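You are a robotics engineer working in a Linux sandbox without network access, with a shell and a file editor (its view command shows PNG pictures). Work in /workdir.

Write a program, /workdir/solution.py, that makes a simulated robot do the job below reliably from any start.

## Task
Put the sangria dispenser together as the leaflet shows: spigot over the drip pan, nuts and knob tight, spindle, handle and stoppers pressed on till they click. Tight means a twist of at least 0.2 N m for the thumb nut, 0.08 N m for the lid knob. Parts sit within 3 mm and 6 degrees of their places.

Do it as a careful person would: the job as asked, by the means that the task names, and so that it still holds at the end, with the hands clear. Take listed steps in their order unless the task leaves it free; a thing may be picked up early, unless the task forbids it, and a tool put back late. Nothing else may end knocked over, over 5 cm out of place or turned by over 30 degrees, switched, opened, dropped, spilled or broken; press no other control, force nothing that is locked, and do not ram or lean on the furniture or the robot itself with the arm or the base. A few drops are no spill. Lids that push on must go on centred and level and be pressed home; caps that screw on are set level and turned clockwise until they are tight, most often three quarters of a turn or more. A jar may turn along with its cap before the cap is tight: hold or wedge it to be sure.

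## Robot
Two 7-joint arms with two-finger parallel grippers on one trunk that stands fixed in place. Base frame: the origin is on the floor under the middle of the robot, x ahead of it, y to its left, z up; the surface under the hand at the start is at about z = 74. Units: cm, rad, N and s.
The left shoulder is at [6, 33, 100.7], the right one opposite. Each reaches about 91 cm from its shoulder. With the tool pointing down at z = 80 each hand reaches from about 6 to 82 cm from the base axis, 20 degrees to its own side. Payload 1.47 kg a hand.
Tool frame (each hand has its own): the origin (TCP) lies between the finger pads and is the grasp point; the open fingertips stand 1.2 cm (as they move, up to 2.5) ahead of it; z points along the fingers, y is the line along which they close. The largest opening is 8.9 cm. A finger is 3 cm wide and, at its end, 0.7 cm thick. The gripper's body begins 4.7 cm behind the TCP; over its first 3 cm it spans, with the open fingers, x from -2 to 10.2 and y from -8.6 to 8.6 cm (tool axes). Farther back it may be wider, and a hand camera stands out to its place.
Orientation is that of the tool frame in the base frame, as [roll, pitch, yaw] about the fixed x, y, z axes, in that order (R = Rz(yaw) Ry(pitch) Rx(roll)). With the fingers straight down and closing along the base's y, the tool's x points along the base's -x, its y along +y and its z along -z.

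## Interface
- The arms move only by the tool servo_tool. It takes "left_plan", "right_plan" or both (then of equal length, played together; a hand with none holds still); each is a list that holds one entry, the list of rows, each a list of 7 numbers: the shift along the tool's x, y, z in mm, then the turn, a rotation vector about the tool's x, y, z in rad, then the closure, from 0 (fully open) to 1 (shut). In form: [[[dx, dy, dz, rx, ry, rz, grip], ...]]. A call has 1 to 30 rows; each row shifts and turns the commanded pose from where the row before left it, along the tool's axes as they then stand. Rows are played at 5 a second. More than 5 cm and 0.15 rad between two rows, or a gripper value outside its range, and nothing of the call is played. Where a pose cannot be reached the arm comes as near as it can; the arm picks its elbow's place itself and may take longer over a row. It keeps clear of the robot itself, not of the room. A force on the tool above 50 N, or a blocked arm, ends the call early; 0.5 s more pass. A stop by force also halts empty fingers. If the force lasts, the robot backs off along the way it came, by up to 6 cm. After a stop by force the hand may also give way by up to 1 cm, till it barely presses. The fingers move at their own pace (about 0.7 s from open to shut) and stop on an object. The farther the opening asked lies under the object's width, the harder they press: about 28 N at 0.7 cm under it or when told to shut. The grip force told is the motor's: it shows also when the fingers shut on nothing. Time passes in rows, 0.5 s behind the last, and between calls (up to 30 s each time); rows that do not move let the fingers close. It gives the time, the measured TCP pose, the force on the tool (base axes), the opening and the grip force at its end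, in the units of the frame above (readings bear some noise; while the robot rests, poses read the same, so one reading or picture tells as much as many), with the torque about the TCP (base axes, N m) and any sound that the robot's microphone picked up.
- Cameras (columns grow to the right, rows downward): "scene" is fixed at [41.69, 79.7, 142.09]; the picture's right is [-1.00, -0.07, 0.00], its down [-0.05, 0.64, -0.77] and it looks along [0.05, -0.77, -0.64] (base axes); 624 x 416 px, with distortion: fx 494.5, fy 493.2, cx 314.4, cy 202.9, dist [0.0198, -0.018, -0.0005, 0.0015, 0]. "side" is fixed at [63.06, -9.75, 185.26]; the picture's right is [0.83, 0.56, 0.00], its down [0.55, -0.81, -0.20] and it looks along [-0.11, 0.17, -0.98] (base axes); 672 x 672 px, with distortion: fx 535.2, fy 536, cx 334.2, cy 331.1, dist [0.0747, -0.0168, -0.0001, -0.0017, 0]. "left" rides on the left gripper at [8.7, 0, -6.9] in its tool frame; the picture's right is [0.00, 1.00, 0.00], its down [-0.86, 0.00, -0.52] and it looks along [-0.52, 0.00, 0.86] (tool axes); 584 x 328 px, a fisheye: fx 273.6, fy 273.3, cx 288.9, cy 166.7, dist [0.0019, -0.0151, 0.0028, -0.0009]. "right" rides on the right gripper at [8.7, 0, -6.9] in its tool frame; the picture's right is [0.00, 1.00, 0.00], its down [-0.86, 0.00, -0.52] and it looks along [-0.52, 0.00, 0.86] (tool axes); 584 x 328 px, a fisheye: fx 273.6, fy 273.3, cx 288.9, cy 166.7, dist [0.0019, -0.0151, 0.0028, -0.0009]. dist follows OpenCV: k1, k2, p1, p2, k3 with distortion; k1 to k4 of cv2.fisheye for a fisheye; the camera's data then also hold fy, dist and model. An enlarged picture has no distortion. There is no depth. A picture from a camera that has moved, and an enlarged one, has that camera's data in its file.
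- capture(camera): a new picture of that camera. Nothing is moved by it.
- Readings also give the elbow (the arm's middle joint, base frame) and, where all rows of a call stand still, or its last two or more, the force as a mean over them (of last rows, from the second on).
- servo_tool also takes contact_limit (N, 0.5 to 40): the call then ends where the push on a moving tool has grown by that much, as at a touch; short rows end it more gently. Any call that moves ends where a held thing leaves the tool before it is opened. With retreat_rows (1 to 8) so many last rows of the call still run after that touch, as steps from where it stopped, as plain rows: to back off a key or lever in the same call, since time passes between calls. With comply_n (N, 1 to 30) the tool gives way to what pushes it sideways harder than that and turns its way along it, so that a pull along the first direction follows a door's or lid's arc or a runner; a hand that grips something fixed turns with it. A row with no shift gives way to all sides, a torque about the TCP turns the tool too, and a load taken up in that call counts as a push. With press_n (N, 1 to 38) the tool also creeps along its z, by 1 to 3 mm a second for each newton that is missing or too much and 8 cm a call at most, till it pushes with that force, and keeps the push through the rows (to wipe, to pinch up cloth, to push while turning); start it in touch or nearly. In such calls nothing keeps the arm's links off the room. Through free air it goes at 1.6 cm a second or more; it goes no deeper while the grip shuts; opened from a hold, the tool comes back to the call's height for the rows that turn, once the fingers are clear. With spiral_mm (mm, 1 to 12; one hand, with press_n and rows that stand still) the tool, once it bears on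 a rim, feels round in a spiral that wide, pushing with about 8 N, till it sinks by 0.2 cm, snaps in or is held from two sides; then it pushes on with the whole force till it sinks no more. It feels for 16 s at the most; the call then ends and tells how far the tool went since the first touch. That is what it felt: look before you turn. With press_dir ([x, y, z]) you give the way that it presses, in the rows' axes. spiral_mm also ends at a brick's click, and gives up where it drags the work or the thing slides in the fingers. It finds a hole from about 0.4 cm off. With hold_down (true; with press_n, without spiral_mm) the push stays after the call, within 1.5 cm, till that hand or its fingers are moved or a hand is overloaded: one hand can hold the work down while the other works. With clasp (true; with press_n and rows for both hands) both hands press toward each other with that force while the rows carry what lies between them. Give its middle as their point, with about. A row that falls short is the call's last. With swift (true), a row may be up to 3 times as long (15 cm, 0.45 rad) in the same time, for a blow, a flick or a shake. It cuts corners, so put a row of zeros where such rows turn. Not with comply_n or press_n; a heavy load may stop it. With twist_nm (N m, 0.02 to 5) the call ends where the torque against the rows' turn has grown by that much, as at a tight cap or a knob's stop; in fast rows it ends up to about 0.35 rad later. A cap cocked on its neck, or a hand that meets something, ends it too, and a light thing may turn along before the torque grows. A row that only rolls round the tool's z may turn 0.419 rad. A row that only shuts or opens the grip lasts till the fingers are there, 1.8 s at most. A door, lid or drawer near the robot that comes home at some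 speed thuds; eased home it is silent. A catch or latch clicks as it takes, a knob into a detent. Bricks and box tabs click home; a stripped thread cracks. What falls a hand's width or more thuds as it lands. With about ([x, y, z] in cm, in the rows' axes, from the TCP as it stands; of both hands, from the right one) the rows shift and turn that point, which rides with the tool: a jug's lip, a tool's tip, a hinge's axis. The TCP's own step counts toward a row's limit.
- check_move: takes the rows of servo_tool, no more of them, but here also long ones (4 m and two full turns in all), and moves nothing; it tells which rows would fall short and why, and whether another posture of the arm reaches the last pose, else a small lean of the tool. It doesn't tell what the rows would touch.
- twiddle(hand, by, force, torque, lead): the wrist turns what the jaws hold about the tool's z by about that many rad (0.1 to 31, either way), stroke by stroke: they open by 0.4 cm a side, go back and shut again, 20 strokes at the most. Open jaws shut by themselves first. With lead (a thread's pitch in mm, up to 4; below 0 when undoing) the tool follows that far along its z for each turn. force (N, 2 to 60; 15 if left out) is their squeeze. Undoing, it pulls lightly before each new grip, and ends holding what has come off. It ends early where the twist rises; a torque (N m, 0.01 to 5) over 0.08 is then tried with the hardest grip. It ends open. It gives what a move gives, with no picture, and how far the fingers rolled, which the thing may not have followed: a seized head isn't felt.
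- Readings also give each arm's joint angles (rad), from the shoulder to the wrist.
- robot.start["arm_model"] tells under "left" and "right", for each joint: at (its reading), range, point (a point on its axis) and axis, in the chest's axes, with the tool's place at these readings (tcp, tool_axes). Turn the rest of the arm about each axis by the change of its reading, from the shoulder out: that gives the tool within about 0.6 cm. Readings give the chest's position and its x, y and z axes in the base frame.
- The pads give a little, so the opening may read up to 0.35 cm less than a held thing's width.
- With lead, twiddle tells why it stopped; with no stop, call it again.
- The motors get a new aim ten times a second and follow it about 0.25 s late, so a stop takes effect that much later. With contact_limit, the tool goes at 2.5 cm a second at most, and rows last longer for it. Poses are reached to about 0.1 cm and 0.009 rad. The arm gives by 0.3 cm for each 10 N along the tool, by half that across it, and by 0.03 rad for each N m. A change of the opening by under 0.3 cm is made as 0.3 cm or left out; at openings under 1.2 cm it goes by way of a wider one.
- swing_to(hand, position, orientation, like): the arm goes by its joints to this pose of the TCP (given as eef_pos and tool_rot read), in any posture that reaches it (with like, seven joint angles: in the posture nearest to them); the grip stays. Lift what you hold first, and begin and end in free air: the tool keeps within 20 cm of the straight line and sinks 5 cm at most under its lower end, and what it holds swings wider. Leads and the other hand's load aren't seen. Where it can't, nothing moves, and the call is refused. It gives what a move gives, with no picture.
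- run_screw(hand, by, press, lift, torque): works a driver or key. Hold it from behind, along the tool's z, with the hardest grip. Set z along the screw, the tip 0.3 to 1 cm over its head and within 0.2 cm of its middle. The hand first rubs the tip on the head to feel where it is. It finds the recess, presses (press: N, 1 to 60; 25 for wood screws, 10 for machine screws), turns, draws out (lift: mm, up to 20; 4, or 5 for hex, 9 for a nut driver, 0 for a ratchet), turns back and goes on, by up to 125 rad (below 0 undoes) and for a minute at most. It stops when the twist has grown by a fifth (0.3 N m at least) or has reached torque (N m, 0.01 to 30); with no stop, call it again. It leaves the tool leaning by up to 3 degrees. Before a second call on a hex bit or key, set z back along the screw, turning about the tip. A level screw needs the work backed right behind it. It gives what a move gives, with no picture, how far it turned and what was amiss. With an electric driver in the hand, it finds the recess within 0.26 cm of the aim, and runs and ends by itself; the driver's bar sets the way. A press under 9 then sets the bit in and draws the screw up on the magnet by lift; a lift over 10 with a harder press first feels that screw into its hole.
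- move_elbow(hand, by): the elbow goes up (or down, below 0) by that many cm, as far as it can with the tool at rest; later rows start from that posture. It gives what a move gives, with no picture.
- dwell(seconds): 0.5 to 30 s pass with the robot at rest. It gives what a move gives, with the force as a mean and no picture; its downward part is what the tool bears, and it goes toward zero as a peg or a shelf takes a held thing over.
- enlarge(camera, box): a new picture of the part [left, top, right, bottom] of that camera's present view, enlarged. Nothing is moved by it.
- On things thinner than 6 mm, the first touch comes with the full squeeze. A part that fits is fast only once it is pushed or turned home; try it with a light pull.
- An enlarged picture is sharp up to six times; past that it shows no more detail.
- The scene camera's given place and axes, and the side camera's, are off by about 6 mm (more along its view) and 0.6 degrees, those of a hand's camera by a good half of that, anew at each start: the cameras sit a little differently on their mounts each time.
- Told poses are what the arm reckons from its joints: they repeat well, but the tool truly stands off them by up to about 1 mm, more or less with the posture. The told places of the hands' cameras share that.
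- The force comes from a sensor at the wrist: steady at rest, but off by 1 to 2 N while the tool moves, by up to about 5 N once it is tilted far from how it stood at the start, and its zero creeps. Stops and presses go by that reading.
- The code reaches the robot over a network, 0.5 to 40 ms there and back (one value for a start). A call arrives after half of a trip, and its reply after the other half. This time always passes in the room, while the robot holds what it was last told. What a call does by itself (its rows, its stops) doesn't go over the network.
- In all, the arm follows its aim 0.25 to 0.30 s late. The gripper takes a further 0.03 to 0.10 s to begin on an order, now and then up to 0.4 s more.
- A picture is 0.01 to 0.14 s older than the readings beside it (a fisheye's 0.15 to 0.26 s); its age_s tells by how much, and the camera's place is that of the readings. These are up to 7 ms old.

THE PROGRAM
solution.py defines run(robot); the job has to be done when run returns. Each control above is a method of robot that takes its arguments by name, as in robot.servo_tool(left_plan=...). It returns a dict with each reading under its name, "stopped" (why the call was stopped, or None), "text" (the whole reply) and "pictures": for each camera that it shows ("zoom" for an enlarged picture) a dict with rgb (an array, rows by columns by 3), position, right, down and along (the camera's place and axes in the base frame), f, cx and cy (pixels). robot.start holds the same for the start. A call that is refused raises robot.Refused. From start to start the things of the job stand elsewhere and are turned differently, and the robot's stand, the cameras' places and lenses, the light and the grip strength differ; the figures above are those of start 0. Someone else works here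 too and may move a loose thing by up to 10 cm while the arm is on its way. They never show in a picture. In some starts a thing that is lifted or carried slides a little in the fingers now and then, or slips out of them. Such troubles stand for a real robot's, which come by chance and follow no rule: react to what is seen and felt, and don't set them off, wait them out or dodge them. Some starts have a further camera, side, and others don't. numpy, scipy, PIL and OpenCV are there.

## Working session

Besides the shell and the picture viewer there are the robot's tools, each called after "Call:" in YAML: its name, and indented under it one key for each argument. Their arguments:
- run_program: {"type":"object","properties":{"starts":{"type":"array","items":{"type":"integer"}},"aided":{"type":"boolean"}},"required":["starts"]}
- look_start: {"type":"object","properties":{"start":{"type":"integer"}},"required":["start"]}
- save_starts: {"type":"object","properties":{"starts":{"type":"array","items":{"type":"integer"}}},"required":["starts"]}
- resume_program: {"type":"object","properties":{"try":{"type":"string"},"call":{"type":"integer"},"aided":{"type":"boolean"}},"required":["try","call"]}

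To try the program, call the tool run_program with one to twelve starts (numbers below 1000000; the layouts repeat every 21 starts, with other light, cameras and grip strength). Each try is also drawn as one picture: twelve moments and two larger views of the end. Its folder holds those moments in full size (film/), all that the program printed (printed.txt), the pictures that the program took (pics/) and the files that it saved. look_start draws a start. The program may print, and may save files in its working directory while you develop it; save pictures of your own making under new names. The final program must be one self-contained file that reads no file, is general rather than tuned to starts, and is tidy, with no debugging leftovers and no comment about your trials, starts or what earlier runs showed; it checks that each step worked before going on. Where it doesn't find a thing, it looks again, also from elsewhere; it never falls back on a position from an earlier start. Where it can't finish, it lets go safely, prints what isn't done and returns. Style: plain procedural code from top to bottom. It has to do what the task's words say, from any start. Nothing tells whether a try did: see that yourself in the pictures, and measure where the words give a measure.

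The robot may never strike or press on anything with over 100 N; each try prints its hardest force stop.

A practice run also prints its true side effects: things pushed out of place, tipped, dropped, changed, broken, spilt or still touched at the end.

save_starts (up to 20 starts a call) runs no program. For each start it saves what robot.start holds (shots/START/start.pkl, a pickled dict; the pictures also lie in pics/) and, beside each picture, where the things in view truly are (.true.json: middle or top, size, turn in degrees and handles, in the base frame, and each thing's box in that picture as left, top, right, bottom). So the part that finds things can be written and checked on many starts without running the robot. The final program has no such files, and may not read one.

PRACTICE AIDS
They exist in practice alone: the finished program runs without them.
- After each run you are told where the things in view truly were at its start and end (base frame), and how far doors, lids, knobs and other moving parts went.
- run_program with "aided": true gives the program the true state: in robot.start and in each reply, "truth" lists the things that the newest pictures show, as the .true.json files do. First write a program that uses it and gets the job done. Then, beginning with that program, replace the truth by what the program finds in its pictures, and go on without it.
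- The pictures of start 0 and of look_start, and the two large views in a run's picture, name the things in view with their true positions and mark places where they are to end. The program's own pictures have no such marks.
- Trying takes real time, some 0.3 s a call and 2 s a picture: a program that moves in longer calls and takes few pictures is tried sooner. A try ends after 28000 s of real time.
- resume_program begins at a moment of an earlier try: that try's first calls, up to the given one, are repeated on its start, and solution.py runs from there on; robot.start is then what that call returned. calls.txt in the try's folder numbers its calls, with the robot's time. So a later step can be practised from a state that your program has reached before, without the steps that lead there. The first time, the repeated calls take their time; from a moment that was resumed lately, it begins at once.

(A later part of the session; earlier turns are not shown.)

```bash
cd /workdir && cat src/h_plan.py src/y_steps.py
```

```text
# ---------------------------------------------------------------- planning grasps

def grip(low, width, lean, x=0.0, y=0.0, headings=(0,), spare=2.0, cost=0.0):
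    """Where fingers take an upright part: how low their tips go, how far the tool may lean, how much wider they come.

    With little to spare, one finger is in a slot.
    """
    return [dict(at=(x, y, low), heading=heading, width=width, lean=lean, spare=spare, cost=cost, slot=spare < 1)
            for heading in headings]


ACROSS = (np.pi / 2, -np.pi / 2)
GRIPS = {
    "base": grip(1.35, 1.3, 0.2, x=11.6, headings=ACROSS),
    "leg": grip(6.2, 2.6, 1.1),
    "shelf": grip(0.25, 3.05, 0.3, x=6.95, headings=ACROSS),
    "nut": grip(0.35, 2.75, 0.9),
    "grate": grip(0.85, 4.8, 0.1, headings=ACROSS[:1]) + grip(0.25, 4.8, 0.9, headings=ACROSS[:1])
    + grip(0.25, 4.8, 1.1, y=-2.8, headings=ACROSS[:1], cost=1),
    "pan": grip(0.3, 5.6, 0.9, headings=ACROSS[:1]),
    "pan with grate": grip(0.3, 5.6, 0.7, headings=ACROSS[:1])
    + grip(0.88, 3.85, 0.16, y=3.29, headings=(0, np.pi), spare=0.9, cost=1)
    + grip(0.88, 3.85, 0.25, y=3.29, headings=(0, np.pi), spare=0.9, cost=2),
    "jar": [one for a in np.arange(16) * np.pi / 8
            for one in grip(12.6, 0.6, 0.4, 5.9 * np.cos(a), 5.9 * np.sin(a), a + np.array(ACROSS), spare=2.4)],
    "spindle": grip(1.85, 2.4, 0.3),
    "handle": grip(1.7, 1.95, 0.6),
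    "ice tube": grip(10.95, 4.4, 0.7) + grip(8.5, 4.4, 1.2),
    "basket": grip(10.95, 4.4, 0.7) + grip(8.5, 4.4, 1.2),
    "blue stopper": grip(0.95, 4.4, 0.9),
    "red stopper": grip(0.95, 4.4, 0.9),
    "knob": grip(1.5, 3.15, 0.9),
    "lid": grip(1.95, 0.8, 1.0),
    "lid with knob": grip(3.3, 3.15, 0.9),
}
BACK = 8.0  # how far from a grasp the tool stops to look, and withdraws to


def fingertips(point, heading, lean, width, corner):
    """The tool's pose with its fingertips at a point, which lies so far along their edge."""
    return frame(point) @ pointing(heading, lean) @ frame((-corner, 0, -tip(width)))


def reaching(one, lean):
    """The tool's pose with the lowest corner of its fingertips as deep as a grip asks, and near its point."""
    corner = 0 if one["slot"] else -np.clip(3 * lean, -1, 1)
    return fingertips(one["at"] + UP * (1.5 - abs(corner)) * abs(np.sin(lean)), one["heading"], lean, one["width"], corner)


def grasps(part):
    """The ways to take a part as it lies, each with the tool's pose in the part's frame."""
    name = " with ".join(member["kind"] for member in family(part))
    found = []
    for one in GRIPS[name]:
        if part["pose"][2, 2] > 0.9:
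            leans = [lean for lean in (0, 0.08, 0.16, 0.25, 0.35, 0.45, 0.6, 0.75, 0.9, 1.0, 1.1, 1.2) if lean <= one["lean"]]
            for lean in sorted({*leans, *np.negative(leans)}):
                found.append(dict(one, pose=reaching(one, lean), cost=one["cost"] + abs(lean) * (1 + 0.3 * (lean < 0))))
            continue
        height = apply(part["pose"], one["at"])[2] - TABLE
        for tilt in np.arange(-0.9, 1.1, 0.15):
            for side in (1, -1):
                lean = side * (np.arccos(part["pose"][2, 2]) - tilt)
                corner = side * np.sign(tilt) * np.clip(1.5 - (height - 0.25) / max(abs(np.sin(tilt)), 0.01), 0, 1.2)
                pose = fingertips(one["at"], one["heading"], lean, one["width"], corner)
                found.append(dict(one, pose=pose, cost=0.5 * (tilt ** 2 + lean ** 2)))
    return found


def symmetries(part, pose):
    """The turns about a part's axis that leave it the same. On its side, those that keep the jaws level."""
    count = KINDS[part["kind"]]["fold"] or 24
    if abs(pose[2, 2]) < 0.9:
        return np.array([spin(np.arctan2(pose[2, 1], pose[2, 0]) + angle) for angle in (0, np.pi)])
    return np.array([spin(2 * np.pi * i / count) for i in range(count)])


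def rate(hand, ways, width, solids, own=(), other_arm=None):
    """The cost of each of many ways (rows of tool poses), and the posture in which it begins.

    The fingers have to keep clear of the solids, and the rest of the arm of those of own as well.
    """
    cost, first = np.full(len(ways), np.inf), np.zeros((len(ways), 7))
    wrists = apply(ways, [0, 0, -24.7]) - state[hand]["points"][0]
    index = np.flatnonzero((np.linalg.norm(wrists, axis=-1).max(1) < 72.5) & (ways[..., 2, 2].max(1) < -0.3))
    if other_arm is None:
        other_arm = whole_arm(other(hand), state[other(hand)]["home"])
    fingers = placed_balls(ways[index], finger_balls(width))
    fingers = gap(fingers, solids[1:]).min(1) * ((fingers[..., 2] - fingers[..., 3]).min((1, 2)) > TABLE + 0.12)
    index, fingers = index[fingers > 0.08], fingers[fingers > 0.08]
    body = placed_balls(ways[index], body_balls(width))
    body = np.minimum(gap(body, solids), np.minimum(gap(body, own) + 1, gap_between(body, other_arm))).min(1)
    index, extra = index[body > 0.2], (0.15 / (fingers + 0.1) + 0.3 / (np.abs(body) + 0.1))[body > 0.2]
    joints, least = None, np.ones(len(index))
    for k in range(ways.shape[1]):
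        joints, room = solve(hand, ways[index, k], joints)
        arm = arm_balls(hand, joints)
        fits = (room > 0.08) & (np.abs(joints[:, 6]) < 2.85)
        fits &= np.minimum(gap(arm, solids), gap_between(arm, other_arm)) > 0
        if k == 0:
            first[index] = joints
        index, extra, joints, least = index[fits], extra[fits], joints[fits], np.minimum(least, room)[fits]
    cost[index] = extra + 0.06 / least + 0.04 * np.abs(first[index, 6])
    return cost, first


def rate_grasps(hand, options, ways_of, spare, solids, own_of):
    """For each grasp, the best of its ways: (cost, index, first posture)."""
    best = [None] * len(options)
    for width in {one["width"] + spare(one) for one in options}:
        chosen = [i for i, one in enumerate(options) if one["width"] + spare(one) == width]
        ways = np.array([ways_of(options[i]) for i in chosen])
        cost, joints = rate(hand, ways.reshape(-1, *ways.shape[2:]), min(width, OPEN), solids, own_of)
        for i, costs, postures in zip(chosen, cost.reshape(len(chosen), -1), joints.reshape(len(chosen), -1, 7)):
            best[i] = costs.min(), costs.argmin(), postures[costs.argmin()]
    return best


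def picks(hand, part, options):
    """For each grasp, the best way to take a part off the table with it."""
    turns = part["pose"] @ symmetries(part, part["pose"])

    def ways_of(one):
        tools = turns @ one["pose"]
        return np.stack([backed(tools, by) for by in (BACK, 4, 2, 0)] + [shifted(tools, 4 * UP)], 1)

    return rate_grasps(hand, options, ways_of, lambda one: one["spare"], obstacles(*family(part)), solids_of([part]))


def goal_pose(goal):
    return goal["on"]["pose"] @ goal["at"] if goal["on"] else goal["at"]


def way_down(hand, goal, tilt, heights):
    """A part's poses at some heights above a goal. High up, its top may be tilted toward the shoulder."""
    seat = goal_pose(goal)
    axis = np.cross(UP, unit((state[hand]["points"][0] - seat[:3, 3]) * [1, 1, 0]))
    return np.array([frame(seat[:3, 3] + height * UP, axis * tilt * np.clip((height - 4) / 12, 0, 1))
                     @ shifted(seat, -seat[:3, 3]) for height in heights])


def places(hand, part, options, goal, tilt=0.0):
    """For each grasp, the best way to put a part in its place with it."""
    down = way_down(hand, goal, tilt, np.linspace(goal["lift"], goal["short"], 2 + int(goal["lift"] / 2.5)))
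    turns = symmetries(part, down[-1])
    sweep = [down[-1] @ spin(-angle) for angle in (0.5, 1.0, 1.5, 2.0) if goal["twist"]]

    def ways_of(one):
        tools = np.array([*down, *sweep]) @ (turns @ one["pose"])[:, None]
        tools = np.concatenate([tools, *[backed(tools[:, -1:], by) for by in (2, 4, BACK)]], 1)
        return shifted(tools, 1000 * UP * (-tools[:, -1:, 2, 2:3] < np.cos(goal["lean"] + 0.03)))

    return rate_grasps(hand, options, ways_of, lambda one: 0.8, obstacles(*family(part)), [])


def cheapest(jobs):
    return min((job for job in jobs if job and np.isfinite(job["cost"])), key=lambda job: job["cost"], default=None)


def placing(hand, part, options, goal):
    """For each grasp, the best way to put a part in its place with it."""
    ways = [[dict(cost=cost + tilt, tilt=tilt, above=joints, turn=symmetries(part, goal_pose(goal))[turn])
             for cost, turn, joints in places(hand, part, options, goal, tilt)]
            for tilt in ((0.0, 0.2, 0.4) if goal["lift"] > 15 else (0.0,))]
    return [min(tilted, key=lambda way: way["cost"]) for tilted in zip(*ways)]


def plan(part, goal=None):
    """The best way to take a part and put it in its place in one go, or None. With no goal, just to take it."""
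    options, jobs = grasps(part), []
    for hand in HANDS:
        useful = [(one, pick) for one, pick in zip(options, picks(hand, part, options)) if np.isfinite(pick[0])]
        ways = placing(hand, part, [one for one, _ in useful], goal) if goal else [dict(cost=0, turn=np.eye(4))] * len(useful)
        for (one, (cost, turn, joints)), way in zip(useful, ways):
            turn = symmetries(part, part["pose"])[turn]
            jobs.append(dict(one | way, part=part, goal=goal, hand=hand, joints=joints, pose=turn @ one["pose"],
                             turn=way["turn"] @ inverse(turn), cost=cost + one["cost"] + way["cost"]))
    return cheapest(jobs)


def new_goal(kind, on, at, entry=0.0, lift=None, short=0.0, lean=1.2, force=5.0, twist=0.0, turns=0.0, click=0.0):
    """A place for a kind of part, on another part or on the table.

    The part comes down from lift above its place, first meets the other one at entry, and is let down to within
    short of it with force. The tool leans by lean at the most. From there the part is screwed till the twist
    is reached, or pressed with up to click N.
    """
    return dict(kind=kind, on=on, at=at, entry=entry, lift=lift or entry + 2.3, short=short, lean=lean, force=force,
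                twist=twist, turns=turns, click=click, turned=0.0, heard=0, part=None, done=False, tries=0)


def free_spots(radius, solids):
    """Places on the table with room for a part and the fingers, the handiest first."""
    x0, x1, y0, y1 = table_area()
    grid = np.dstack(np.meshgrid(np.arange(x0 + radius + 2.5, x1, 2.0), np.arange(y0 + radius + 2.5, y1 - radius - 2.5, 2.0)))
    grid = at_height(grid.reshape(-1, 2), TABLE + 1)
    room = np.min([distance(grid + z * UP, solids, 30.0) + z / 3 for z in (0, 3, 12)], axis=0) - radius
    reach = np.array([np.linalg.norm((grid - state[hand]["points"][0])[:, :2], axis=1) for hand in HANDS])
    cost = 6 / np.clip(room, 0.1, 8) + np.maximum(reach.max(0) - 60, 0) / 15 + np.abs(reach.min(0) - 42).clip(8) / 10
    spots = []
    for i in np.argsort(cost):
        if room[i] > 1.5 and reach[:, i].min() < 72 and all(np.linalg.norm(grid[i, :2] - spot) > 6 for spot in spots):
            spots.append(grid[i, :2])
    return spots[:14]


def table_goals(part):
    """Ways to set a part down on the table, the handiest first."""
    shape, area = KINDS[part["kind"]], table_area()
    solids = [(pose, [*solid[:7], 0, 0]) for pose, solid in obstacles(*family(part))[1:] + state["reserved"]]
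    points = apply(inverse(part["pose"]), part_points([part]))
    spots = free_spots(max(np.ptp(points[:, :2], axis=0).min() / 2, 2.0), solids)
    rests = shape.get("rests", [STANDING])
    for rest in [rests[0]] + [rest for rest in rests[1:] if abs(rest[2, 2]) < 0.9 and part["pose"][2, 2] < 0.9]:
        span = 2 * np.pi / (shape["fold"] or 1) if shape["fold"] or abs(rest[2, 2]) < 0.9 else 0.1
        for pose in [frame((*spot, TABLE), (0, 0, yaw)) @ rest for spot in spots for yaw in np.arange(0, span, np.pi / 4)]:
            placed = apply(pose, points)
            inside = (placed[:, :2] > area[0::2] + 1).all() and (placed[:, :2] < area[1::2] - 1).all()
            if inside and distance(placed, solids).min() > 1.2:
                yield new_goal(part["kind"], None, pose, lift=3.0)


def plan_move_aside(part, then):
    """A way to set a part down on the table at a place from which then finds a good plan, or None."""
    pose, found = part["pose"], []
    for goal in table_goals(part):
        move_part(part, goal["at"])
        onward = then()
        move_part(part, pose)
        first = onward and plan(part, goal)
        if first:
            found.append(dict(first, cost=first["cost"] + 2 * onward["cost"]))
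        if len(found) == 5:
            break
    return cheapest(found)


# ---------------------------------------------------------------- the job

def leaflet_steps():
    """The places of all parts, in the leaflet's order."""
    base, jar, pan, lid = (named(kind)[0] for kind in ("base", "jar", "pan", "lid"))
    rods = sorted(((STAND_X + x, y) for x, y in CORNERS), key=lambda rod: -apply(base["pose"], [*rod, 0])[0])
    steps = [new_goal("base", None, base["pose"])]
    steps += [new_goal("leg", base, frame((*rod, 1.8)), entry=12.5, force=6) for rod in rods]
    steps += [new_goal("shelf", base, frame((STAND_X, 0, 11.3)), entry=3.0, force=6)]
    steps += [new_goal("nut", base, frame((*rod, 12.7)), entry=1.6, short=0.8, lean=0, twist=0.3, turns=36) for rod in rods]
    steps += [new_goal("grate", pan, frame((0, 0, 0.2)), entry=1.4, short=0.7, force=3),
              new_goal("pan", base, frame((8.05, 0, 1.2)), entry=0.6, short=0.6, force=4),
              new_goal("jar", base, frame((STAND_X, 0, 11.9)), entry=0.8, lift=3.5, force=6),
              new_goal("spindle", jar, frame((SPIGOT_X, 0, 2.6)), entry=1.8, short=0.8, force=3, click=30),
              new_goal("handle", jar, frame((SPIGOT_X, 0, 5.23)), entry=1.0, short=0.3, force=3, click=30)]
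    steps += [new_goal(kind, jar, frame((0, y, 1.3)), entry=0.75, lift=16.2, force=4)
              for kind, y in (("ice tube", -2.75), ("basket", 2.75))]
    steps += [new_goal(kind, named(tube)[0], frame((0, 0, 11.4)), entry=0.8, lift=4.8, short=0.2, click=38)
              for kind, tube in (("blue stopper", "ice tube"), ("red stopper", "basket"))]
    steps += [new_goal("knob", lid, frame((0, 0, 1.8)), entry=1.2, short=0.5, lean=0, force=13, twist=0.13, turns=16.5),
              new_goal("lid", jar, frame((0, 0, 15.2)), entry=0.8, force=15)]
    place_base(steps)
    return steps


def loose(kind):
    return [part for part in named(kind) if part["on"] is None]


def best_plan(goal):
    """The best way to bring one of the loose parts of its kind to a goal in one go, or None."""
    return cheapest(plan(part, goal) for part in loose(goal["kind"]))


def access(goal):
    """The best way to put a part at a goal, wherever it lay; None if there is none."""
    part = loose(goal["kind"])[0]
    options = grasps(part)
    return cheapest(dict(cost=way["cost"] + one["cost"]) for hand in HANDS
                    for one, way in zip(options, placing(hand, part, options, goal)))


def loose_parts():
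    return [part for part in known_parts() if part["on"] is None and part["kind"] in LOOSE]


def imagine_gone(parts, question):
    """The answer to a question, asked as if some parts were not on the table."""
    for part in parts:
        move_part(part, shifted(part["pose"], -50 * UP))
    answer = question()
    for part in parts:
        move_part(part, shifted(part["pose"], 50 * UP))
    return answer


def move_neighbour(points, then, keep=()):
    """A way to move aside one of the loose parts near some points that keep then from finding a plan, or None."""
    near = sorted(without(loose_parts(), keep), key=lambda part: cdist(part_points([part]), points).min())[:6]
    if not imagine_gone(near, then):
        return None
    for part in sorted(near[::-1], key=lambda part: extent(part)[1] < 8):
        if imagine_gone(without(near, [part]), then):
            near = without(near, [part])
    for part in near:
        job = plan(part) and plan_move_aside(part, lambda: imagine_gone(without(near, [part]), then))
        if job:
            return job
    return None


def clear_away(part, then):
    """A way to move a part aside, or first one that keeps the hands from it; None if there is none."""
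    if plan(part):
        return plan_move_aside(part, then) or plan_move_aside(part, lambda: plan(part))
    return move_neighbour([part["pose"][:3, 3]], lambda: plan(part), [part])


def next_job(goal):
    """The next thing to do for a goal: to put its part there, or first to move that or another part."""
    parts, host = loose(goal["kind"]), goal["on"]
    if not access(goal):
        parts = [host] if host["on"] is None and host["kind"] in LOOSE else []
        then, places = (lambda: access(goal)), [goal_pose(goal)[:3, 3]]
    else:
        job = best_plan(goal)
        if job:
            return job
        then, places = (lambda: best_plan(goal)), [part["pose"][:3, 3] for part in parts]
    for part in parts:
        job = plan(part) and plan_move_aside(part, then)
        if job:
            return job
    job = move_neighbour(places, then, [host, *loose(goal["kind"])]) or parts and clear_away(parts[0], then)
    if not job:
        raise Trouble(f"there is no way to bring the {goal['kind']} to its place")
    return job


def foresee(steps, kind, question):
    """The answer to a question about the next goal of a kind, asked as things will stand when its turn comes."""
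    things = state["parts"] + steps
    saved = [dict(thing) for thing in things]
    for goal in steps:
        if goal["part"] is None and goal["kind"] == kind:
            break
        if goal["part"] is None:
            mount(loose(goal["kind"])[0], goal)
    answer = question(goal)
    for thing, was in zip(things, saved):
        thing.update(was)
    return answer


def cut_off(steps, part):
    """Whether the finished steps will keep the hands from a part, even with its neighbours out of the way."""
    return not foresee(steps, part["kind"], lambda _: imagine_gone(without(loose_parts(), [part]), lambda: plan(part)))


def place_base(steps):
    """Sets where the base is to stand: so near that upright tools reach its rods, and the parts behind it."""
    base, goal = named("base")[0], steps[0]
    rods = apply(base["pose"], [(STAND_X + x, y, 0) for x, y in CORNERS])
    far = cdist(rods[:, :2], [state[hand]["points"][0][:2] for hand in HANDS]).min(1).max()
    most = min(part_points([base])[:, 0].min() - table_area()[0] - 1, 11)
    places = [shifted(base["pose"], [-by, 0, 0]) for by in (min(1.1 * (far - 65), most) * (far > 67), most)]
    stuck = [part for part in loose_parts() if part["pose"][0, 3] > base["pose"][0, 3] and not plan(part)]
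    counts = []
    for goal["at"] in places:
        counts.append(sum(cut_off(steps, part) and not foresee(steps, "leg", lambda _: plan(part)) for part in stuck))
    goal["at"] = places[np.argmin(counts)]


def plan_slide(base, goal):
    """The best way to slide the base to a goal, or None."""
    options, shift, jobs = grasps(base), (goal["at"] - base["pose"])[:3, 3], []

    def ways_of(one):
        tool = base["pose"] @ one["pose"]
        return np.array([[backed(tool, BACK), backed(tool, 4), *(shifted(tool, share * shift) for share in (0, 0.3, 0.7, 1)),
                          backed(shifted(tool, shift), BACK)]])

    for hand in HANDS:
        rated = rate_grasps(hand, options, ways_of, lambda one: one["spare"], obstacles(base), solids_of([base]))
        jobs += [dict(one, part=base, goal=goal, hand=hand, joints=joints, cost=cost + one["cost"])
                 for one, (cost, _, joints) in zip(options, rated)]
    return cheapest(jobs)


def first_job(steps):
    """The next thing to do before the stand is built: to bring the base nearer, and the parts that it would cut off."""
    base, goal = named("base")[0], steps[0]
    parts = loose_parts()

    def rescue(part):
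        return clear_away(part, lambda: foresee(steps, part["kind"], lambda later: plan(part, later)))

    if np.linalg.norm((goal["at"] - base["pose"])[:2, 3]) > 1.5:
        state["reserved"] = [(pose, slab(0, 1.8, 13.3, 9.5, x=1.0)) for pose in (base["pose"], goal["at"])]
        ahead = [part for part in parts if distance(part_points([part]), state["reserved"][1:]).min() < 0
                 and distance(part_points([part]), solids_of([new_part("base", goal["at"])])).min() < 2.5]
        job = rescue(ahead[0]) if ahead else plan_slide(base, goal) or move_neighbour(
            [apply(goal["at"], [12, 0, 0])], lambda: plan_slide(base, goal))
        if job:
            return job
    state["reserved"], goal["at"] = [], base["pose"]
    for part in [part for part in parts if not part["judged"]]:
        later = foresee(steps, part["kind"], lambda _: plan(part))
        now = later and later["cost"] > 1.6 and plan(part)
        job = (now and later["cost"] > now["cost"] + 0.7 or not later and cut_off(steps, part)) and rescue(part)
        part["judged"] = not job or job["part"] is part
        if job:
            return job
    return None
```

```bash
cd /workdir && cat src/i_skills.py
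```

```text
# ---------------------------------------------------------------- taking and placing

SEEN = 0.3  # the share of a part's edges that a picture has to show


def look_at(hand, part):
    """Views that show as much of a part as the hand's camera can from where it is."""
    middle, radius = extent(part)
    sideways = radius * tool_pose(hand)[:3, 1]
    return [look(hand, middle + share * sideways, radius + 2) for share in ((0,) if radius < 8.5 else (-0.5, 0.5))]


def refit(part, views, spread, pivot=None, enough=SEEN, guess=(0, 0, 0)):
    """Corrects the pose of a part and of what is on it, if some views show enough of it. Gives the share shown."""
    members = [new_part(member["kind"], shifted(member["pose"], guess)) for member in family(part)]
    pose, quality = fit(members, views, known_parts(*family(part)), spread, pivot)
    log("refit", part["kind"], round(quality, 2), quality > enough, (pose - part["pose"])[:3, 3], rotvec(pose @ inverse(part["pose"])))  # DEV
    if quality > enough:
        move_part(part, pose)
    return quality


def refit_loose(part, views):
    """Corrects the pose of a part on the table. Tells whether the views show it there, and what is on it."""
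    quality = refit(part, views, loose_spread(part, 0.3))
    if quality < 0.55:
        quality = max(quality, refit(part, views, loose_spread(part, 0.7), enough=max(quality + 0.05, 0.45)))
    return quality > SEEN and all(refit(member, views, loose_spread(member, 0.1)) > SEEN for member in family(part)[1:])


def refit_host(goal, views):
    """Corrects the pose of the part that is to take another one. Flat views correct it only across their sight."""
    host, seat = goal["on"], goal_pose(goal)[:3, 3]
    sight = min((unit(seat - camera(view)[:3, 3]) for view in views), key=lambda way: way[2])
    spread = [0.3, 0.3, 0, 0, 0, 0.03 * bool(KINDS[host["kind"]]["fold"])] if sight[2] < -0.5 else [0, 0.15, 0, 0, 0, 0]
    if refit(host, views, spread, frame(seat, (0, 0, np.arctan2(sight[1], sight[0])))) < SEEN and not host["on"]:
        host["lost"] = True
        raise Trouble(f"the {host['kind']} is not where it was")


def study(hand, goal):
    """Looks at a narrow place from two sides, as it may not show well behind the part that goes there."""
    host, mouth = goal["on"], goal_pose(goal)[:3, 3] + goal["entry"] * UP
    views = look_around(mouth, extent(new_part(goal["kind"], STANDING))[1] + 2, 2, [hand], family(host))
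    if views and host["on"]:
        refit_host(goal, views)
    elif views and not recognise(host, views, table_area(mouth, 2), [STANDING]):
        raise Trouble(f"the {host['kind']} is not where it was")


def grab(job):
    """Looks at a loose part once more and grips it."""
    hand, part = job["hand"], job["part"]
    set_opening(hand, job["width"] + job["spare"])
    travel(hand, job["joints"])
    part["lost"] = not refit_loose(part, look_at(hand, part))
    if part["lost"]:
        raise Trouble(f"the {part['kind']} is not where it was")
    top = family(part)[-1]
    tool = top["pose"] @ inverse(top["at"]) @ job["pose"]
    touched = move(hand, backed(tool, 5), backed(tool, 1.4), step=1, contact_limit=4)
    for aside in () if touched else (0, 0.17, -0.17):
        centre(hand, [0, 0, 1.4], apply(tool, [0, aside, 0]))
        move(hand, shifted(tool_pose(hand), 1.4 * tool[:3, 2]), step=0.3, contact_limit=4)
        if (inverse(tool) @ tool_pose(hand))[2, 3] > -0.25:
            set_opening(hand, 0)
            break
        log("caught", (inverse(tool) @ tool_pose(hand))[:3, 3])  # DEV
    log("take", part["kind"], hand, touched, reading(hand, "width"), job["width"], (inverse(tool) @ tool_pose(hand))[:3, 3])  # DEV
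    if abs(reading(hand, "width") + 0.05 - job["width"]) > 0.4:
        part["lost"] = True
        set_opening(hand, job["width"] + job["spare"])
        move(hand, backed(tool, BACK))
        raise Trouble(f"the fingers missed the {part['kind']}")
    pose = inverse(tool_pose(hand)) @ part["pose"]
    pose[1, 3] -= apply(pose, job["pose"][:3, 3])[1]
    state[hand]["held"] = dict(part=part, pose=pose, width=float(reading(hand, "width")), origin=part["pose"],
                               slack=0.35 if job["slot"] else 0.9)


def loosen(hand):
    """Opens the fingers a little from what they hold."""
    held, state[hand]["held"] = state[hand]["held"], None
    set_opening(hand, held["width"] + held["slack"] if held else reading(hand, "width") + 0.9)


def let_go(hand):
    loosen(hand)
    move(hand, backed(tool_pose(hand), 2), backed(tool_pose(hand), BACK))


def aim(hand, goal):
    """Sees whether the held part has slid or turned in the fingers, and where the part that is to take it stands.

    One view tells distances poorly, so along the line of sight the part is taken to have slid only downward.
    """
    held, tool = state[hand]["held"], tool_pose(hand)
    part, views = held["part"], look_at(hand, held["part"])
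    jaws = frame(tool[:3, 3], (0, 0, np.arctan2(-tool[0, 1], tool[1, 1])))
    height, enough = part["pose"][2, 3], SEEN
    depth = part_points(family(part))[:, 2].max() - apply(tool, [0, 0, tip(held["width"])])[2]
    for slide in np.arange(0, np.clip(depth - 0.3, 0.5, 3.5)):
        guess = (height - slide - part["pose"][2, 3]) * UP
        enough = max(enough, refit(part, views, [0.3, 0.1, 0.6, 0, 0, 0], jaws, enough, guess) + 0.06)
    refit(part, views, [0.3, 0.1, 0.5, 0.08, 0.1, 0.02], jaws, enough + 0.02)
    slid = (part["pose"] @ inverse(held["pose"]) - tool)[:3, 3]
    sight = unit(extent(part)[0] - camera(views[0])[:3, 3])
    weighted = sight * [1, 1, 0.02]
    move_part(part, shifted(part["pose"], -sight * (weighted @ slid) / (weighted @ sight + 0.05)))
    log("slid", (part["pose"] @ inverse(held["pose"]) - tool)[:3, 3], "sight", sight)  # DEV
    held["pose"] = inverse(tool) @ part["pose"]
    if goal["on"]:
        refit_host(goal, views + [look(hand, goal_pose(goal)[:3, 3], 12)])


def height_over(part, goal):
    return (part["pose"] - goal_pose(goal))[2, 3]


def push_down(hand, force):
    """The options of a call that pushes straight down."""
    return dict(press_n=force, press_dir=(-UP @ tool_pose(hand)[:3, :3]).tolist())


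def sink(hand, part, goal):
    """Lets a held part straight down till it bears on something, slowly where that is to be expected."""
    heights = [height_over(part, goal)]
    while heights[-1] > goal["short"] - 0.5:
        near = min(abs(heights[-1] - goal["entry"]), abs(heights[-1] - goal["short"])) < 0.7
        heights.append(heights[-1] - (0.14 if near else 0.5))
    move(hand, *[shifted(tool_pose(hand), (height - heights[0]) * UP) for height in heights], contact_limit=goal["force"])
    log("sink", part["kind"], (part["pose"] - goal_pose(goal))[:3, 3], reading(hand, "wrist_force"))  # DEV


def probes(hand, point):
    """Level offsets at which to feel for a narrow way in, most of them along the camera's line of sight."""
    sight = unit(point - (tool_pose(hand) @ CAMERA)[:3, 3])
    steps = sorted(((i, j) for i in range(-3, 4) for j in range(-2, 3)), key=lambda at: np.hypot(at[0] * (0.45 - 0.5 * sight[2]), at[1]))
    ahead = unit(sight * [1, 1, 0])
    return [0.16 * (i * ahead + j * np.cross(UP, ahead)) for i, j in steps[1:11]]


def feel_way(hand, part, goal, over):
    """Sinks the held part from over its goal, and feels for the way on where it catches. Tells whether it got there."""
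    origin, resting = state[hand]["held"]["pose"][:3, 3], reading(hand, "wrist_force")
    seated = goal["short"] + np.clip(0.45 * (goal["entry"] - goal["short"]), 0.3, 0.8)
    offsets, spirals, height = probes(hand, over), 2, np.inf
    centre(hand, origin, over)
    for _ in range(11):
        sink(hand, part, goal)
        last, height = height, height_over(part, goal)
        if height < seated or not goal["on"]:
            return True
        if height < goal["entry"] - 1:
            if height < 2.5 and last - height < 0.1:
                return True
            move(hand, shifted(tool_pose(hand), np.clip((reading(hand, "wrist_force") - resting) * [0.04, 0.04, 0], -0.12, 0.12)))
        elif goal["force"] >= 5 and spirals:
            spirals -= 1
            play(hand, np.zeros((3, 6)), spiral_mm=4, **push_down(hand, 8))
        elif goal["force"] < 5 and offsets:
            move(hand, shifted(tool_pose(hand), 0.4 * UP))
            centre(hand, origin, over + offsets.pop(0))
        else:
            break
    return False


def lower(job):
    """Lets the held part down to its goal, or else takes it up again. Tells whether it got there."""
    hand, part, goal = job["hand"], job["part"], job["goal"]
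    heights = np.linspace(goal["lift"], goal["entry"] + 0.6, 2 + int(2 * (goal["lift"] - goal["entry"])))
    tools = way_down(hand, goal, job["tilt"], heights) @ job["turn"] @ inverse(state[hand]["held"]["pose"])
    move(hand, tools[0])
    touched = move(hand, *tools[1:], contact_limit=goal["force"])
    if touched and not goal["on"]:
        return True
    if not touched and feel_way(hand, part, goal, goal_pose(goal)[:3, 3] + heights[-1] * UP):
        return True
    rise = max(goal["entry"] + 0.6 - height_over(part, goal), 0)
    move(hand, shifted(tool_pose(hand), rise * UP), *tools[heights > height_over(part, goal) + rise][::-3], tools[0], step=1)
    return False


def put(job):
    """Carries the held part to its goal and lets it down there."""
    hand, part, goal = job["hand"], job["part"], job["goal"]
    travel(hand, job["above"])
    for _ in range(3):
        aim(hand, goal)
        if lower(job):
            return
    raise Trouble(f"the {part['kind']} does not go into its place")


def set_down(hand):
    """Puts what a hand holds back on the table: where it was, or on a free spot.

    After a slip the fingers may hold nothing, or something that hangs from them in an unknown way.
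    """
    held = state[hand]["held"]
    part, lift = held["part"], 3.0
    if part["lost"]:
        call("dwell", seconds=1)
        if reading(hand, "width") < 0.25:
            state[hand]["held"] = None
            return
        held["width"], held["slack"], lift = float(reading(hand, "width")), 1.5, 11.0
    option = dict(pose=inverse(held["pose"]), width=held["width"])
    for goal in [new_goal(part["kind"], None, held["origin"]), *table_goals(part)]:
        goal["lift"] = lift
        job = cheapest(placing(hand, part, [option], goal))
        if job:
            put(dict(job, hand=hand, part=part, goal=goal))
            let_go(hand)
            part["lost"] = True
            return
    raise Trouble(f"there is no room to set the {part['kind']} down")


def mount(part, goal):
    """Notes that a part is in its place."""
    move_part(part, goal_pose(goal))
    part.update(on=goal["on"], at=goal["at"])
    goal["part"] = part


def judge(part, goal, views):
    """Notes what some views show of a part at its goal: that it is in place, sits askew, or is not there."""
    part["on"] = goal["part"] = None
    move_part(part, goal_pose(goal))
    refit_host(goal, views)
    move_part(part, goal_pose(goal))
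    quality = refit(part, views, [0, 0, 0.7, 0, 0, 0.06 * bool(KINDS[part["kind"]]["fold"])])
    rise, askew = height_over(part, goal), abs(yaw_of(inverse(goal_pose(goal)) @ part["pose"]))
    log("check", part["kind"], round(quality, 2), rise, askew)  # DEV
    part["lost"] = quality < SEEN or rise < -0.6
    proud = min(0.3 * goal["entry"], 0.5) + goal["short"] * bool(goal["click"])
    if not part["lost"] and not goal["twist"] and rise < proud and askew < 0.07:
        mount(part, goal)


def inspect(part, goal, hand=None):
    """Sees whether a part is in its place: from where a hand is, and in case of doubt from two more sides."""
    middle, radius = extent(new_part(part["kind"], goal_pose(goal)))
    if hand:
        judge(part, goal, look_at(hand, part) + [look(hand, middle, 12)])
    if not hand or goal["part"] is None:
        move_part(part, goal_pose(goal))
        part["lost"] = False
        judge(part, goal, look_around(middle, radius + 4, 2, seen=[*family(part), goal["on"]]))


# ---------------------------------------------------------------- screwing and pressing

def free_roll(hand, part, way):
    """How far the upright tool can roll round a part, clockwise (1) or counterclockwise (-1)."""
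    angles = np.arange(0.1, 5.8, 0.1)
    joints = reading(hand, "joint angles") + np.outer(way * roll_sign(hand) * angles, np.eye(7)[6])
    free = gap(placed_balls(links(hand, joints)[1], body_balls(reading(hand, "width"))), obstacles(*family(part))) > 0.1
    return 0.1 * np.argmin(np.r_[free & (np.abs(joints[:, 6]) < 2.85), False])


def roll(hand, angle, pace, **options):
    """Rolls the upright tool, by pace a row at the most. Tells how far it went, and whether it was stopped."""
    tool, count = tool_pose(hand), int(abs(angle) / pace) + 1
    stopped = play(hand, [[0, 0, 0, 0, 0, angle / count]] * count, **options)["stopped"]
    return angle / 2 + wrap(yaw_of(inverse(tool) @ tool_pose(hand)) - angle / 2), bool(stopped)


def screw(hand, part, goal):
    """Screws the held part down, stroke by stroke, till two strokes in a row meet the twist."""
    state[hand]["held"], width, stops = None, reading(hand, "width"), 0
    seat = np.r_[tool_pose(hand)[:2, 3], goal_pose(goal)[2, 3] + GRIPS[part["kind"]][0]["at"][2] + 0.1]
    for _ in range(30):
        quick = goal["turns"] - goal["turned"]
        stroke = min(free_roll(hand, part, 1), quick if quick > 1 else 6)
        went, stopped = roll(hand, stroke, 0.41 if quick > 1 else 0.12, twist_nm=goal["twist"], **push_down(hand, goal["force"]))
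        goal["turned"] += went
        log("stroke", went, stopped, goal["turned"], tool_pose(hand)[:3, 3] + [0, 0, -tip(width)] - seat, reading(hand, "wrist_force"), reading(hand, "torque"), reading(hand, "width"))  # DEV
        seat[:2] = (seat[:2] + tool_pose(hand)[:2, 3]) / 2
        if abs(reading(hand, "width") - width) > 0.4 or goal["turned"] > 2 * goal["turns"]:
            break
        if stopped and goal["turned"] < 0.7 * goal["turns"]:
            goal["turned"] += roll(hand, -min(free_roll(hand, part, -1), 3), 0.3, twist_nm=2 * goal["twist"])[0]
            continue
        stops = stops + 1 if stopped else 0
        if stops == 2:
            move_part(goal["on"], shifted(goal["on"]["pose"], (seat - goal_pose(goal)[:3, 3]) * [1, 1, 0]))
            return mount(part, goal)
        loosen(hand)
        roll(hand, -min(free_roll(hand, part, -1), 1.6 if stopped else 6), 0.41)
        centre(hand, [0, 0, tip(width)], seat)
        set_opening(hand, 0)
    let_go(hand)
    raise Trouble(f"the {part['kind']} does not get tight")


def touches(hand, points, edge, solids, other_arm=None):
    """Ways to set the shut fingertips on one of some points, best first. Leaning ones use their edge if asked to."""
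    poses = np.array([fingertips(point, heading, lean, 0, -1.5 * edge * np.sign(lean)) for point in points
                      for heading in np.arange(16) * np.pi / 8 for lean in (0, 0.1, -0.1, 0.2, -0.2, 0.3, -0.3, 0.45, -0.45)])
    cost, joints = rate(hand, np.stack([shifted(poses, by * UP) for by in (4, 2, 0)], 1), 0, solids, other_arm=other_arm)
    cost += 2 * np.arccos(np.minimum(-poses[:, 2, 2], 1))
    return [dict(hand=hand, cost=cost[i], joints=joints[i], pose=poses[i]) for i in np.argsort(cost) if np.isfinite(cost[i])]


def top_of(part):
    return apply(part["pose"], [0, 0, KINDS[part["kind"]]["solids"][-1][3]])


def plan_press(part):
    """How a hand is to press a part home and, for the spigot's parts, how the other one keeps the jar from tipping."""
    jar = part["on"] if part["on"]["kind"] == "jar" else None
    pairs = []
    for hand in HANDS:
        for press in touches(hand, [top_of(part)], part["kind"] != "spindle", obstacles(part))[:12:3]:
            if jar:
                rim = apply(jar["pose"], [(5.95 * np.cos(a), 5.95 * np.sin(a), 16.9) for a in np.linspace(1.9, 4.38, 5)])
                hold = cheapest(touches(other(hand), rim, False, obstacles(), whole_arm(hand, press["joints"])))
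                press = hold and dict(press, hold=hold, cost=press["cost"] + 0.5 * hold["cost"])
            pairs.append(press)
    if not any(pairs):
        raise Trouble(f"the {part['kind']} is out of reach")
    return cheapest(pairs)


def descend(hand, depth, force):
    """Goes slowly down till the tool pushes with a force. Tells whether it does."""
    return move(hand, shifted(tool_pose(hand), -depth * UP), step=0.12, contact_limit=force)


def rub_in(part, goal, reach):
    """Rubs a part that has not dropped into its recess to and fro under the shut fingertips."""
    for hand in HANDS:
        set_opening(hand, 0)
    top = top_of(family(part)[-1])[2] - height_over(part, goal) + goal["entry"]
    point = np.r_[apply(goal_pose(goal), [0.8, 0, 0])[:2], top]
    touch = cheapest(one for hand in HANDS for one in touches(hand, [point], True, obstacles(*family(part))))
    if not touch:
        raise Trouble(f"the {part['kind']} is out of reach")
    hand = touch["hand"]
    travel(hand, touch["joints"])
    move(hand, shifted(touch["pose"], 0.6 * UP))
    descend(hand, goal["entry"] + 1.2, 3)
    tool = tool_pose(hand)
    for axis in (goal_pose(goal)[:3, 0] * 0.5, goal_pose(goal)[:3, 1] * reach) * 2:
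        for side in (1, -1, 0):
            shift = ((tool - tool_pose(hand))[:3, 3] + side * axis) * [1, 1, 0]
            move(hand, shifted(tool_pose(hand), shift), step=0.1, **push_down(hand, 4))
            log("rub", (tool_pose(hand) - touch["pose"])[:3, 3], reading(hand, "wrist_force"))  # DEV
    move(hand, shifted(touch["pose"], 4 * UP))


def press_home(goal):
    """Presses a part with the shut fingertips till it clicks."""
    part = goal["part"]
    for hand in HANDS:
        set_opening(hand, 0)
    press = plan_press(part)
    hand, hold = press["hand"], press.get("hold")
    if hold:
        travel(hold["hand"], hold["joints"])
    travel(hand, press["joints"], alone=not hold)
    try:
        if hold:
            move(hold["hand"], shifted(hold["pose"], 0.5 * UP))
            descend(hold["hand"], 2.5, 3)
            play(hold["hand"], np.zeros((8, 6)), hold_down=True, **push_down(hold["hand"], 15))
        pose = shifted(press["pose"], (goal["entry"] + 0.3) * UP)
        move(hand, pose)
        for share in (0.6, 0.8, 1):
            centre(hand, [0, 0, tip(0)], apply(pose, [0, 0, tip(0)]))
            descend(hand, goal["entry"] + 2.2, share * goal["click"])
            log("press", part["kind"], (tool_pose(hand) - press["pose"])[:3, 3], reading(hand, "wrist_force"), state["heard"], goal["heard"])  # DEV
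            move(hand, pose)
            if state["heard"] > goal["heard"]:
                return
    finally:
        for one in filter(None, (press, hold)):
            move(one["hand"], shifted(one["pose"], 4 * UP), contact_limit=30)
    inspect(part, goal)
    raise Trouble(f"the {part['kind']} does not click")
```

```bash
cd /workdir && cat src/z_run.py dev/devhead.py dev/mock.py mk.sh dev/ed.py tmp/lg.sh tmp/p2.py tmp/v2.py
```

```text
def carry_out(job):
    """Takes a part and puts it on another one or on the table. The base is slid."""
    hand, part, goal = job["hand"], job["part"], job["goal"]
    log("JOB", part["kind"], "->", goal["on"] and goal["on"]["kind"], job["hand"], "cost", job["cost"], "tilt", job.get("tilt"), "lean", np.arccos(min(1, -(part["pose"] @ job["pose"])[2, 2])), part["pose"][:3, 3], goal_pose(goal)[:3, 3])  # DEV
    if goal["force"] < 4:
        study(hand, goal)
    grab(job)
    goal["heard"] = state["heard"]
    if part["kind"] == "base":
        move(hand, shifted(tool_pose(hand), (goal["at"] - part["pose"])[:3, 3]), step=0.5, contact_limit=30)
        goal["at"] = level(shifted(part["pose"], (TABLE - part["pose"][2, 3]) * UP))
    elif not move(hand, shifted(tool_pose(hand), 4 * UP), step=1, contact_limit=12):
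        put(job)
        goal["turned"] = 0.0
    elif not goal["turned"]:
        let_go(hand)
        raise Trouble(f"the {part['kind']} is stuck")
    if goal["twist"]:
        screw(hand, part, goal)
    let_go(hand)
    if not goal["on"]:
        move_part(part, goal["at"])
        refit_loose(part, look_at(hand, part))
    elif not goal["twist"]:
        inspect(part, goal, hand)
        if goal["part"] is None:
            raise Trouble(f"the {part['kind']} is not seen in its place")
        inspect_load(part, hand)


def inspect_load(host, hand=None):
    """Sees whether what lies loosely in a part is still in its place, and else takes up that step again."""
    for goal in state["steps"]:
        if goal["on"] is host and goal["done"] and not goal["twist"]:
            inspect(goal["part"], goal, hand)
            goal["done"] = goal["part"] is not None


def at_goal(part, goal):
    """Whether a part was last known to be at a goal, in its place or not."""
    return goal["on"] and part["kind"] == goal["kind"] and np.linalg.norm((part["pose"] - goal_pose(goal))[:2, 3]) < 1.5


def recover(goal):
    """Frees the hands after trouble, and finds the parts that are no longer where they were."""
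    for hand in HANDS:
        if state[hand]["held"]:
            set_down(hand)
    for part in state["parts"]:
        if at_goal(part, goal) and part["on"] is None:
            if part["lost"]:
                inspect(part, goal)
            in_base = part["kind"] == "pan" or part["kind"] == "grate" and goal["on"]["on"]
            if in_base and not part["lost"] and part["on"] is None:
                rub_in(part, goal, 0.5 if part["kind"] == "pan" else 1.3)
                inspect(part, goal)
            if part["on"]:
                inspect_load(part)
        if part["lost"]:
            locate(part)
            inspect_load(part)


def advance(goal):
    """Does the next thing that a step needs: presses its part home, brings that part, or makes way for it."""
    if goal["part"] is not None:
        if goal["click"]:
            press_home(goal)
        goal["done"] = True
        return
    job = next_job(goal) if goal["on"] else first_job(state["steps"])
    if job:
        carry_out(job)
    else:
        mount(named("base")[0], goal)


def next_step():
    return next((goal for goal in state["steps"] if not goal["done"]), None)


def assemble():
    """Takes the steps in their order. After trouble a step is tried again, a few times."""
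    while goal := next_step():
        if not goal["tries"]:  # DEV
            dump(f"s{[one is goal for one in state['steps']].index(True)}")  # DEV
            log("STEP", [one is goal for one in state["steps"]].index(True), goal["kind"], "cpu", round(_time.process_time()), _time.strftime("%H:%M:%S"))  # DEV
        goal["tries"] += 1
        try:
            recover(goal)
            if next_step() is goal:
                advance(goal)
        except Trouble as trouble:
            log("TROUBLE", trouble)  # DEV
            dump(f"t{state['ncall']}")  # DEV
            goal["tries"] += 4
            if goal["tries"] > 40:
                raise
        if goal["tries"] > 45:
            raise Trouble(f"the {goal['kind']} cannot be brought to its place")


def clear_hand(hand):
    """Sets down what a hand still holds, and takes it away from the table."""
    try:
        if state[hand]["held"]:
            set_down(hand)
        park(hand)
    except (Trouble, state["robot"].Refused) as trouble:
        print(f"The {hand} hand could not go back as planned: {trouble}.")
        if state[hand]["held"]:
            move(hand, shifted(tool_pose(hand), (TABLE - 1 - part_points(carried(hand))[:, 2].min()) * UP), contact_limit=4)
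        loosen(hand)
        move(hand, backed(tool_pose(hand), BACK), contact_limit=10)


def run(robot):
    state.update(robot=robot, read=dict(robot.start), heard=0, steps=[])
    read_arms(robot.start)
    for hand, y in zip(HANDS, (48, -48)):
        state[hand]["home"] = solve(hand, shifted(pointing(0, 0.1), [30, y, 114]))[0][0]
    try:
        survey()
        state["steps"] = leaflet_steps()
        assemble()
        print("The dispenser is assembled.")
    except Exception as trouble:
        log(_tb.format_exc())  # DEV
        left = ", ".join(goal["kind"] for goal in state["steps"] if not goal["done"])
        print(f"Stopped: {trouble}. Not done: {left or 'all steps'}.")
    for hand in sorted(HANDS, key=lambda hand: not state[hand]["held"]):
        clear_hand(hand)
    dump("end")  # DEV


import time as _time, pickle as _pickle, traceback as _tb  # DEV
_LOG = []  # DEV
def log(*a):  # DEV
    np.set_printoptions(precision=3, suppress=True, linewidth=200)  # DEV
    line = "%.0f/%d " % (state["read"].get("clock", 0), state.get("ncall", 0)) + " ".join(("%.3f" % x) if isinstance(x, (float, np.floating)) else str(x) for x in a)  # DEV
    with open("log.txt", "a") as f: f.write(line + "\n")  # DEV
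def dump(name):  # DEV
    _pickle.dump({k: v for k, v in state.items() if k not in ("robot", "views")} | dict(read={k: v for k, v in state["read"].items() if k != "pictures"}), open(name + ".pkl", "wb"))  # DEV
def trace(name, arguments, reply):  # DEV
    state["ncall"] = state.get("ncall", 0) + 1  # DEV
    hand = arguments.get("hand") or arguments.get("camera") or ("left" if "left_plan" in arguments else "right" if "right_plan" in arguments else None)  # DEV
    text = ""  # DEV
    if hand in HANDS:  # DEV
        opt = {k: v for k, v in arguments.items() if k not in ("left_plan", "right_plan", "hand", "like", "position", "orientation", "camera")}  # DEV
        text = " ".join(str(x) for x in (hand[0], len(arguments.get(hand + "_plan", [[]])[0]), opt or "", *[k[0] + str(state["read"][hand + "_" + k]) for k in ("eef_pos", "tool_rot", "wrist_force", "torque", "width")]))  # DEV
        text += " | " + " ".join(l[:150] for l in reply["text"].split("\n") if name != "enlarge" and not l.startswith(("left_", "right_", "chest", "clock", "left joints allow", "right joints allow")))  # DEV
    with open("trace.txt", "a") as f: f.write("%d %.1f %s %s\n" % (state["ncall"], state["read"]["clock"], name[:5], text))  # DEV
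def reload(robot, f, n):  # DEV
    state.update(_pickle.load(open(f, "rb")))  # DEV
    state.update(robot=robot); state["read"].update(robot.start); state.setdefault("heard", 0)  # DEV
    for p in state["parts"]: p.setdefault("at", np.eye(4))  # DEV
    for h in HANDS: state[h].setdefault("lens", _pickle.load(open(f"/workdir/shots/{n % 21}/start.pkl", "rb"))["pictures"][h])  # DEV
exec(open('/workdir/dev/off.py').read())
def log(*a):
    if VERBOSE: print(*a)
def trace(*a): pass
def dump(*a): pass
VERBOSE=False
class Mock:
    class Refused(Exception): pass
    def __init__(s,n):
        s.start=pickle.load(open(f'/workdir/shots/{n%21}/start.pkl','rb'));s.r={k:v for k,v in s.start.items() if k!='pictures'};s.swings=0
    def put(s,h,q):
        T=links(h,q)[1];s.r[h+'_joint angles']=list(q);s.r[h+'_eef_pos']=list(T[:3,3]);s.r[h+'_tool_rot']=list(Rotation.from_matrix(T[:3,:3]).as_euler('xyz'))
    def swing_to(s,hand,position,orientation,like):
        s.r['clock']+=0.7+np.abs(np.array(like)-s.r[hand+'_joint angles']).max()/0.89;s.put(hand,np.array(like));s.swings+=1;return dict(s.r)
    def dwell(s,seconds): return dict(s.r)
def boot(n):
    robot=Mock(n);state.clear();state.update(robot=robot,read=dict(robot.start));read_arms(robot.start)
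    for hand, y in zip(HANDS, (48, -48)):
        state[hand]["home"] = solve(hand, shifted(pointing(0, 0.1), [30, y, 114]))[0][0]
    return robot
def restore(f,n):
    robot=Mock(n);state.clear();state.update(pickle.load(open(f,'rb')));state['robot']=robot;robot.r=dict(state['read']);return robot
def shots(run):
    """call number -> view, from a run's trace"""
    out={};fs=sorted(glob.glob(run+'/pics/*_zoom.png'),key=lambda f:int(os.path.basename(f).split('_')[0]))
    n=sum(l.split()[2]=='enlar' for l in open(run+'/trace.txt'));fs=fs[-n:]
    for l in open(run+'/trace.txt'):
        t=l.split()
        if t[2]=='enlar':
            f=fs[len(out)]
            out[int(t[0])]=(f,'left' if t[3]=='l' else 'right',float(l.split(' w')[-1].split()[0]))
    return out
def confirms(run,kind):
    sh=shots(run);res=[]
    for l in open(run+'/log.txt'):
        if ' confirm '+kind in l:
            c=int(l.split()[0].split('/')[1]);res.append([loadv(*sh[k]) for k in sorted(k for k in sh if k<=c)[-2:]])
    return res
def crop(v,p,size=300,r=None,draw=True):
    m,rad=extent(p);c=project(v,m[None])[0];h=int((r or rad*1.25)*v['f']/np.linalg.norm(camera(v)[:3,3]-m));c=np.clip(c,h,583-h).astype(int)
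    return overlay(v,[p] if draw else [],size/(2*h),[c[0]-h,c[1]-h,c[0]+h,c[1]+h])[:size,:size]
def runof(n): return f'runs/013_start{n}' if n in (0,1,3,6,7,8,9) else f'runs/018_start{n}' if n in (14,16,17,18,19) else f'runs/015_start{n}'
def survey_views(n,count=16):
    sh=shots(runof(n));return [loadv(*sh[k]) for k in sorted(sh)[:count]]
#!/bin/bash
# mk.sh [runfile] : dev build.  mk.sh final : final build without DEV lines
cd /workdir
if [ "$1" = final ]; then cat src/[a-z]_*.py | grep -v '# DEV$' > solution.py
else cat src/[a-y]_*.py dev/devhead.py ${1:-src/z_run.py} > solution.py; fi
python -c "import ast;ast.parse(open('solution.py').read())"; wc -l solution.py
def edit(f,*pairs):
    f='/workdir/src/'+f;s=open(f).read()
    for a,b in pairs:
        if isinstance(a,tuple):
            i=s.index(a[0]);j=s.index(a[1],i) if a[1] else len(s);s=s[:i]+b+s[j:]
        else:
            assert s.count(a)==1,(f,a,s.count(a));s=s.replace(a,b)
    open(f,'w').write(s)
# lg RUN START [width] : compact log
lg(){ sed -E 's/([0-9]\.[0-9]{2})[0-9]/\1/g; s/ +/ /g; s/-0\. /0 /g; s/ 0\. / 0 /g; s/-?0\.00/0/g; s/\[ /[/g; s/ \]/]/g; s/ True//; s/\[0 0 -?0\.?\]$//' runs/$1_start$2/log.txt | grep -v " False \[.*\] *\[\| False \[[^]]*\] *$" | awk '$2=="sink"||$2=="rub"{sub(/\] \[.*/,"]");sub(/^[^[]*/,"");printf "%s",$0;s=1;next}{if(s)print "";s=0;print}' | cut -c1-${3:-300}; }
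exec(open('dev/mock.py').read())
def fix(n):
    restore(runof(n)+'/survey.pkl',n);state['reserved']=[]
    for p in state['parts']:p.update(at=np.eye(4),judged=False,lost=False)
    table=state['table'][0]['pose'];state['room']=state['room'][:2]+[(table, slab(0, high, 33, 50, y=side * far)) for side in (-1, 1) for high, far in ((3.5, 97), (10, 103))]
    if n==14:
        named('handle')[0]['pose']=frame((33.7,-15.3,74),(0,0,-0.785))@KINDS['handle']['rests'][0]
if sys.argv[0].endswith('p2.py'):
  for n in map(int,sys.argv[1:]):
    fix(n);out=[];t0=time.time();steps=leaflet_steps();last=None
    try:
      for _ in range(12):
        t=time.time();j=first_job(steps)
        if not j:break
        d=np.linalg.norm((j['part']['pose']-j['goal']['at'])[:2,3])
        move_part(j['part'],j['goal']['at']);out.append(f"<{j['part']['kind'][:5]} {d:.0f} {time.time()-t:.0f}s>")
      mount(named('base')[0],steps[0])
      for g in steps[1:]:
        for _ in range(5):
            t=time.time();j=next_job(g)
            if j['goal'] is g:
                mount(j['part'],g)
                if j['cost']>2:out.append(f"{g['kind'][:4]}:{j['hand'][0]}{j['cost']:.1f}")
                break
            move_part(j['part'],j['goal']['at']);out.append(f"({j['part']['kind'][:5]} {time.time()-t:.0f}s)")
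        else: out.append('LOOP')
        if g['click']:
            for h in HANDS: state['read'][h+'_width']=0
            p=plan_press(g['part']);a=np.arccos(min(1,-p['pose'][2,2]))
            if a>0.05: out.append(f"P{g['kind'][0]}{a:.1f}")
    except Trouble as e: out.append(str(e).upper())
    print(n,' '.join(out[0:]),round(time.time()-t0),flush=True)
exec(open('dev/mock.py').read())
# v2.py size run:call ...
S=int(sys.argv[1]);ims=[]
for a in sys.argv[2:]:
    r,n,c=a.split(':');sh=shots(f'runs/{r}_start{n}');ks=sorted(k for k in sh if k<=int(c.rstrip('-')));k=ks[-1-c.count('-')]
    im=cv2.imread(sh[k][0]);im=(255*(im/255.)**0.7).astype(np.uint8);im=cv2.resize(im,(S,S),interpolation=cv2.INTER_AREA)
    cv2.putText(im,f'{n}:{k}',(5,20),0,0.6,(0,255,255),2);ims.append(im)
sheet(ims,min(len(ims),1200//S))
```

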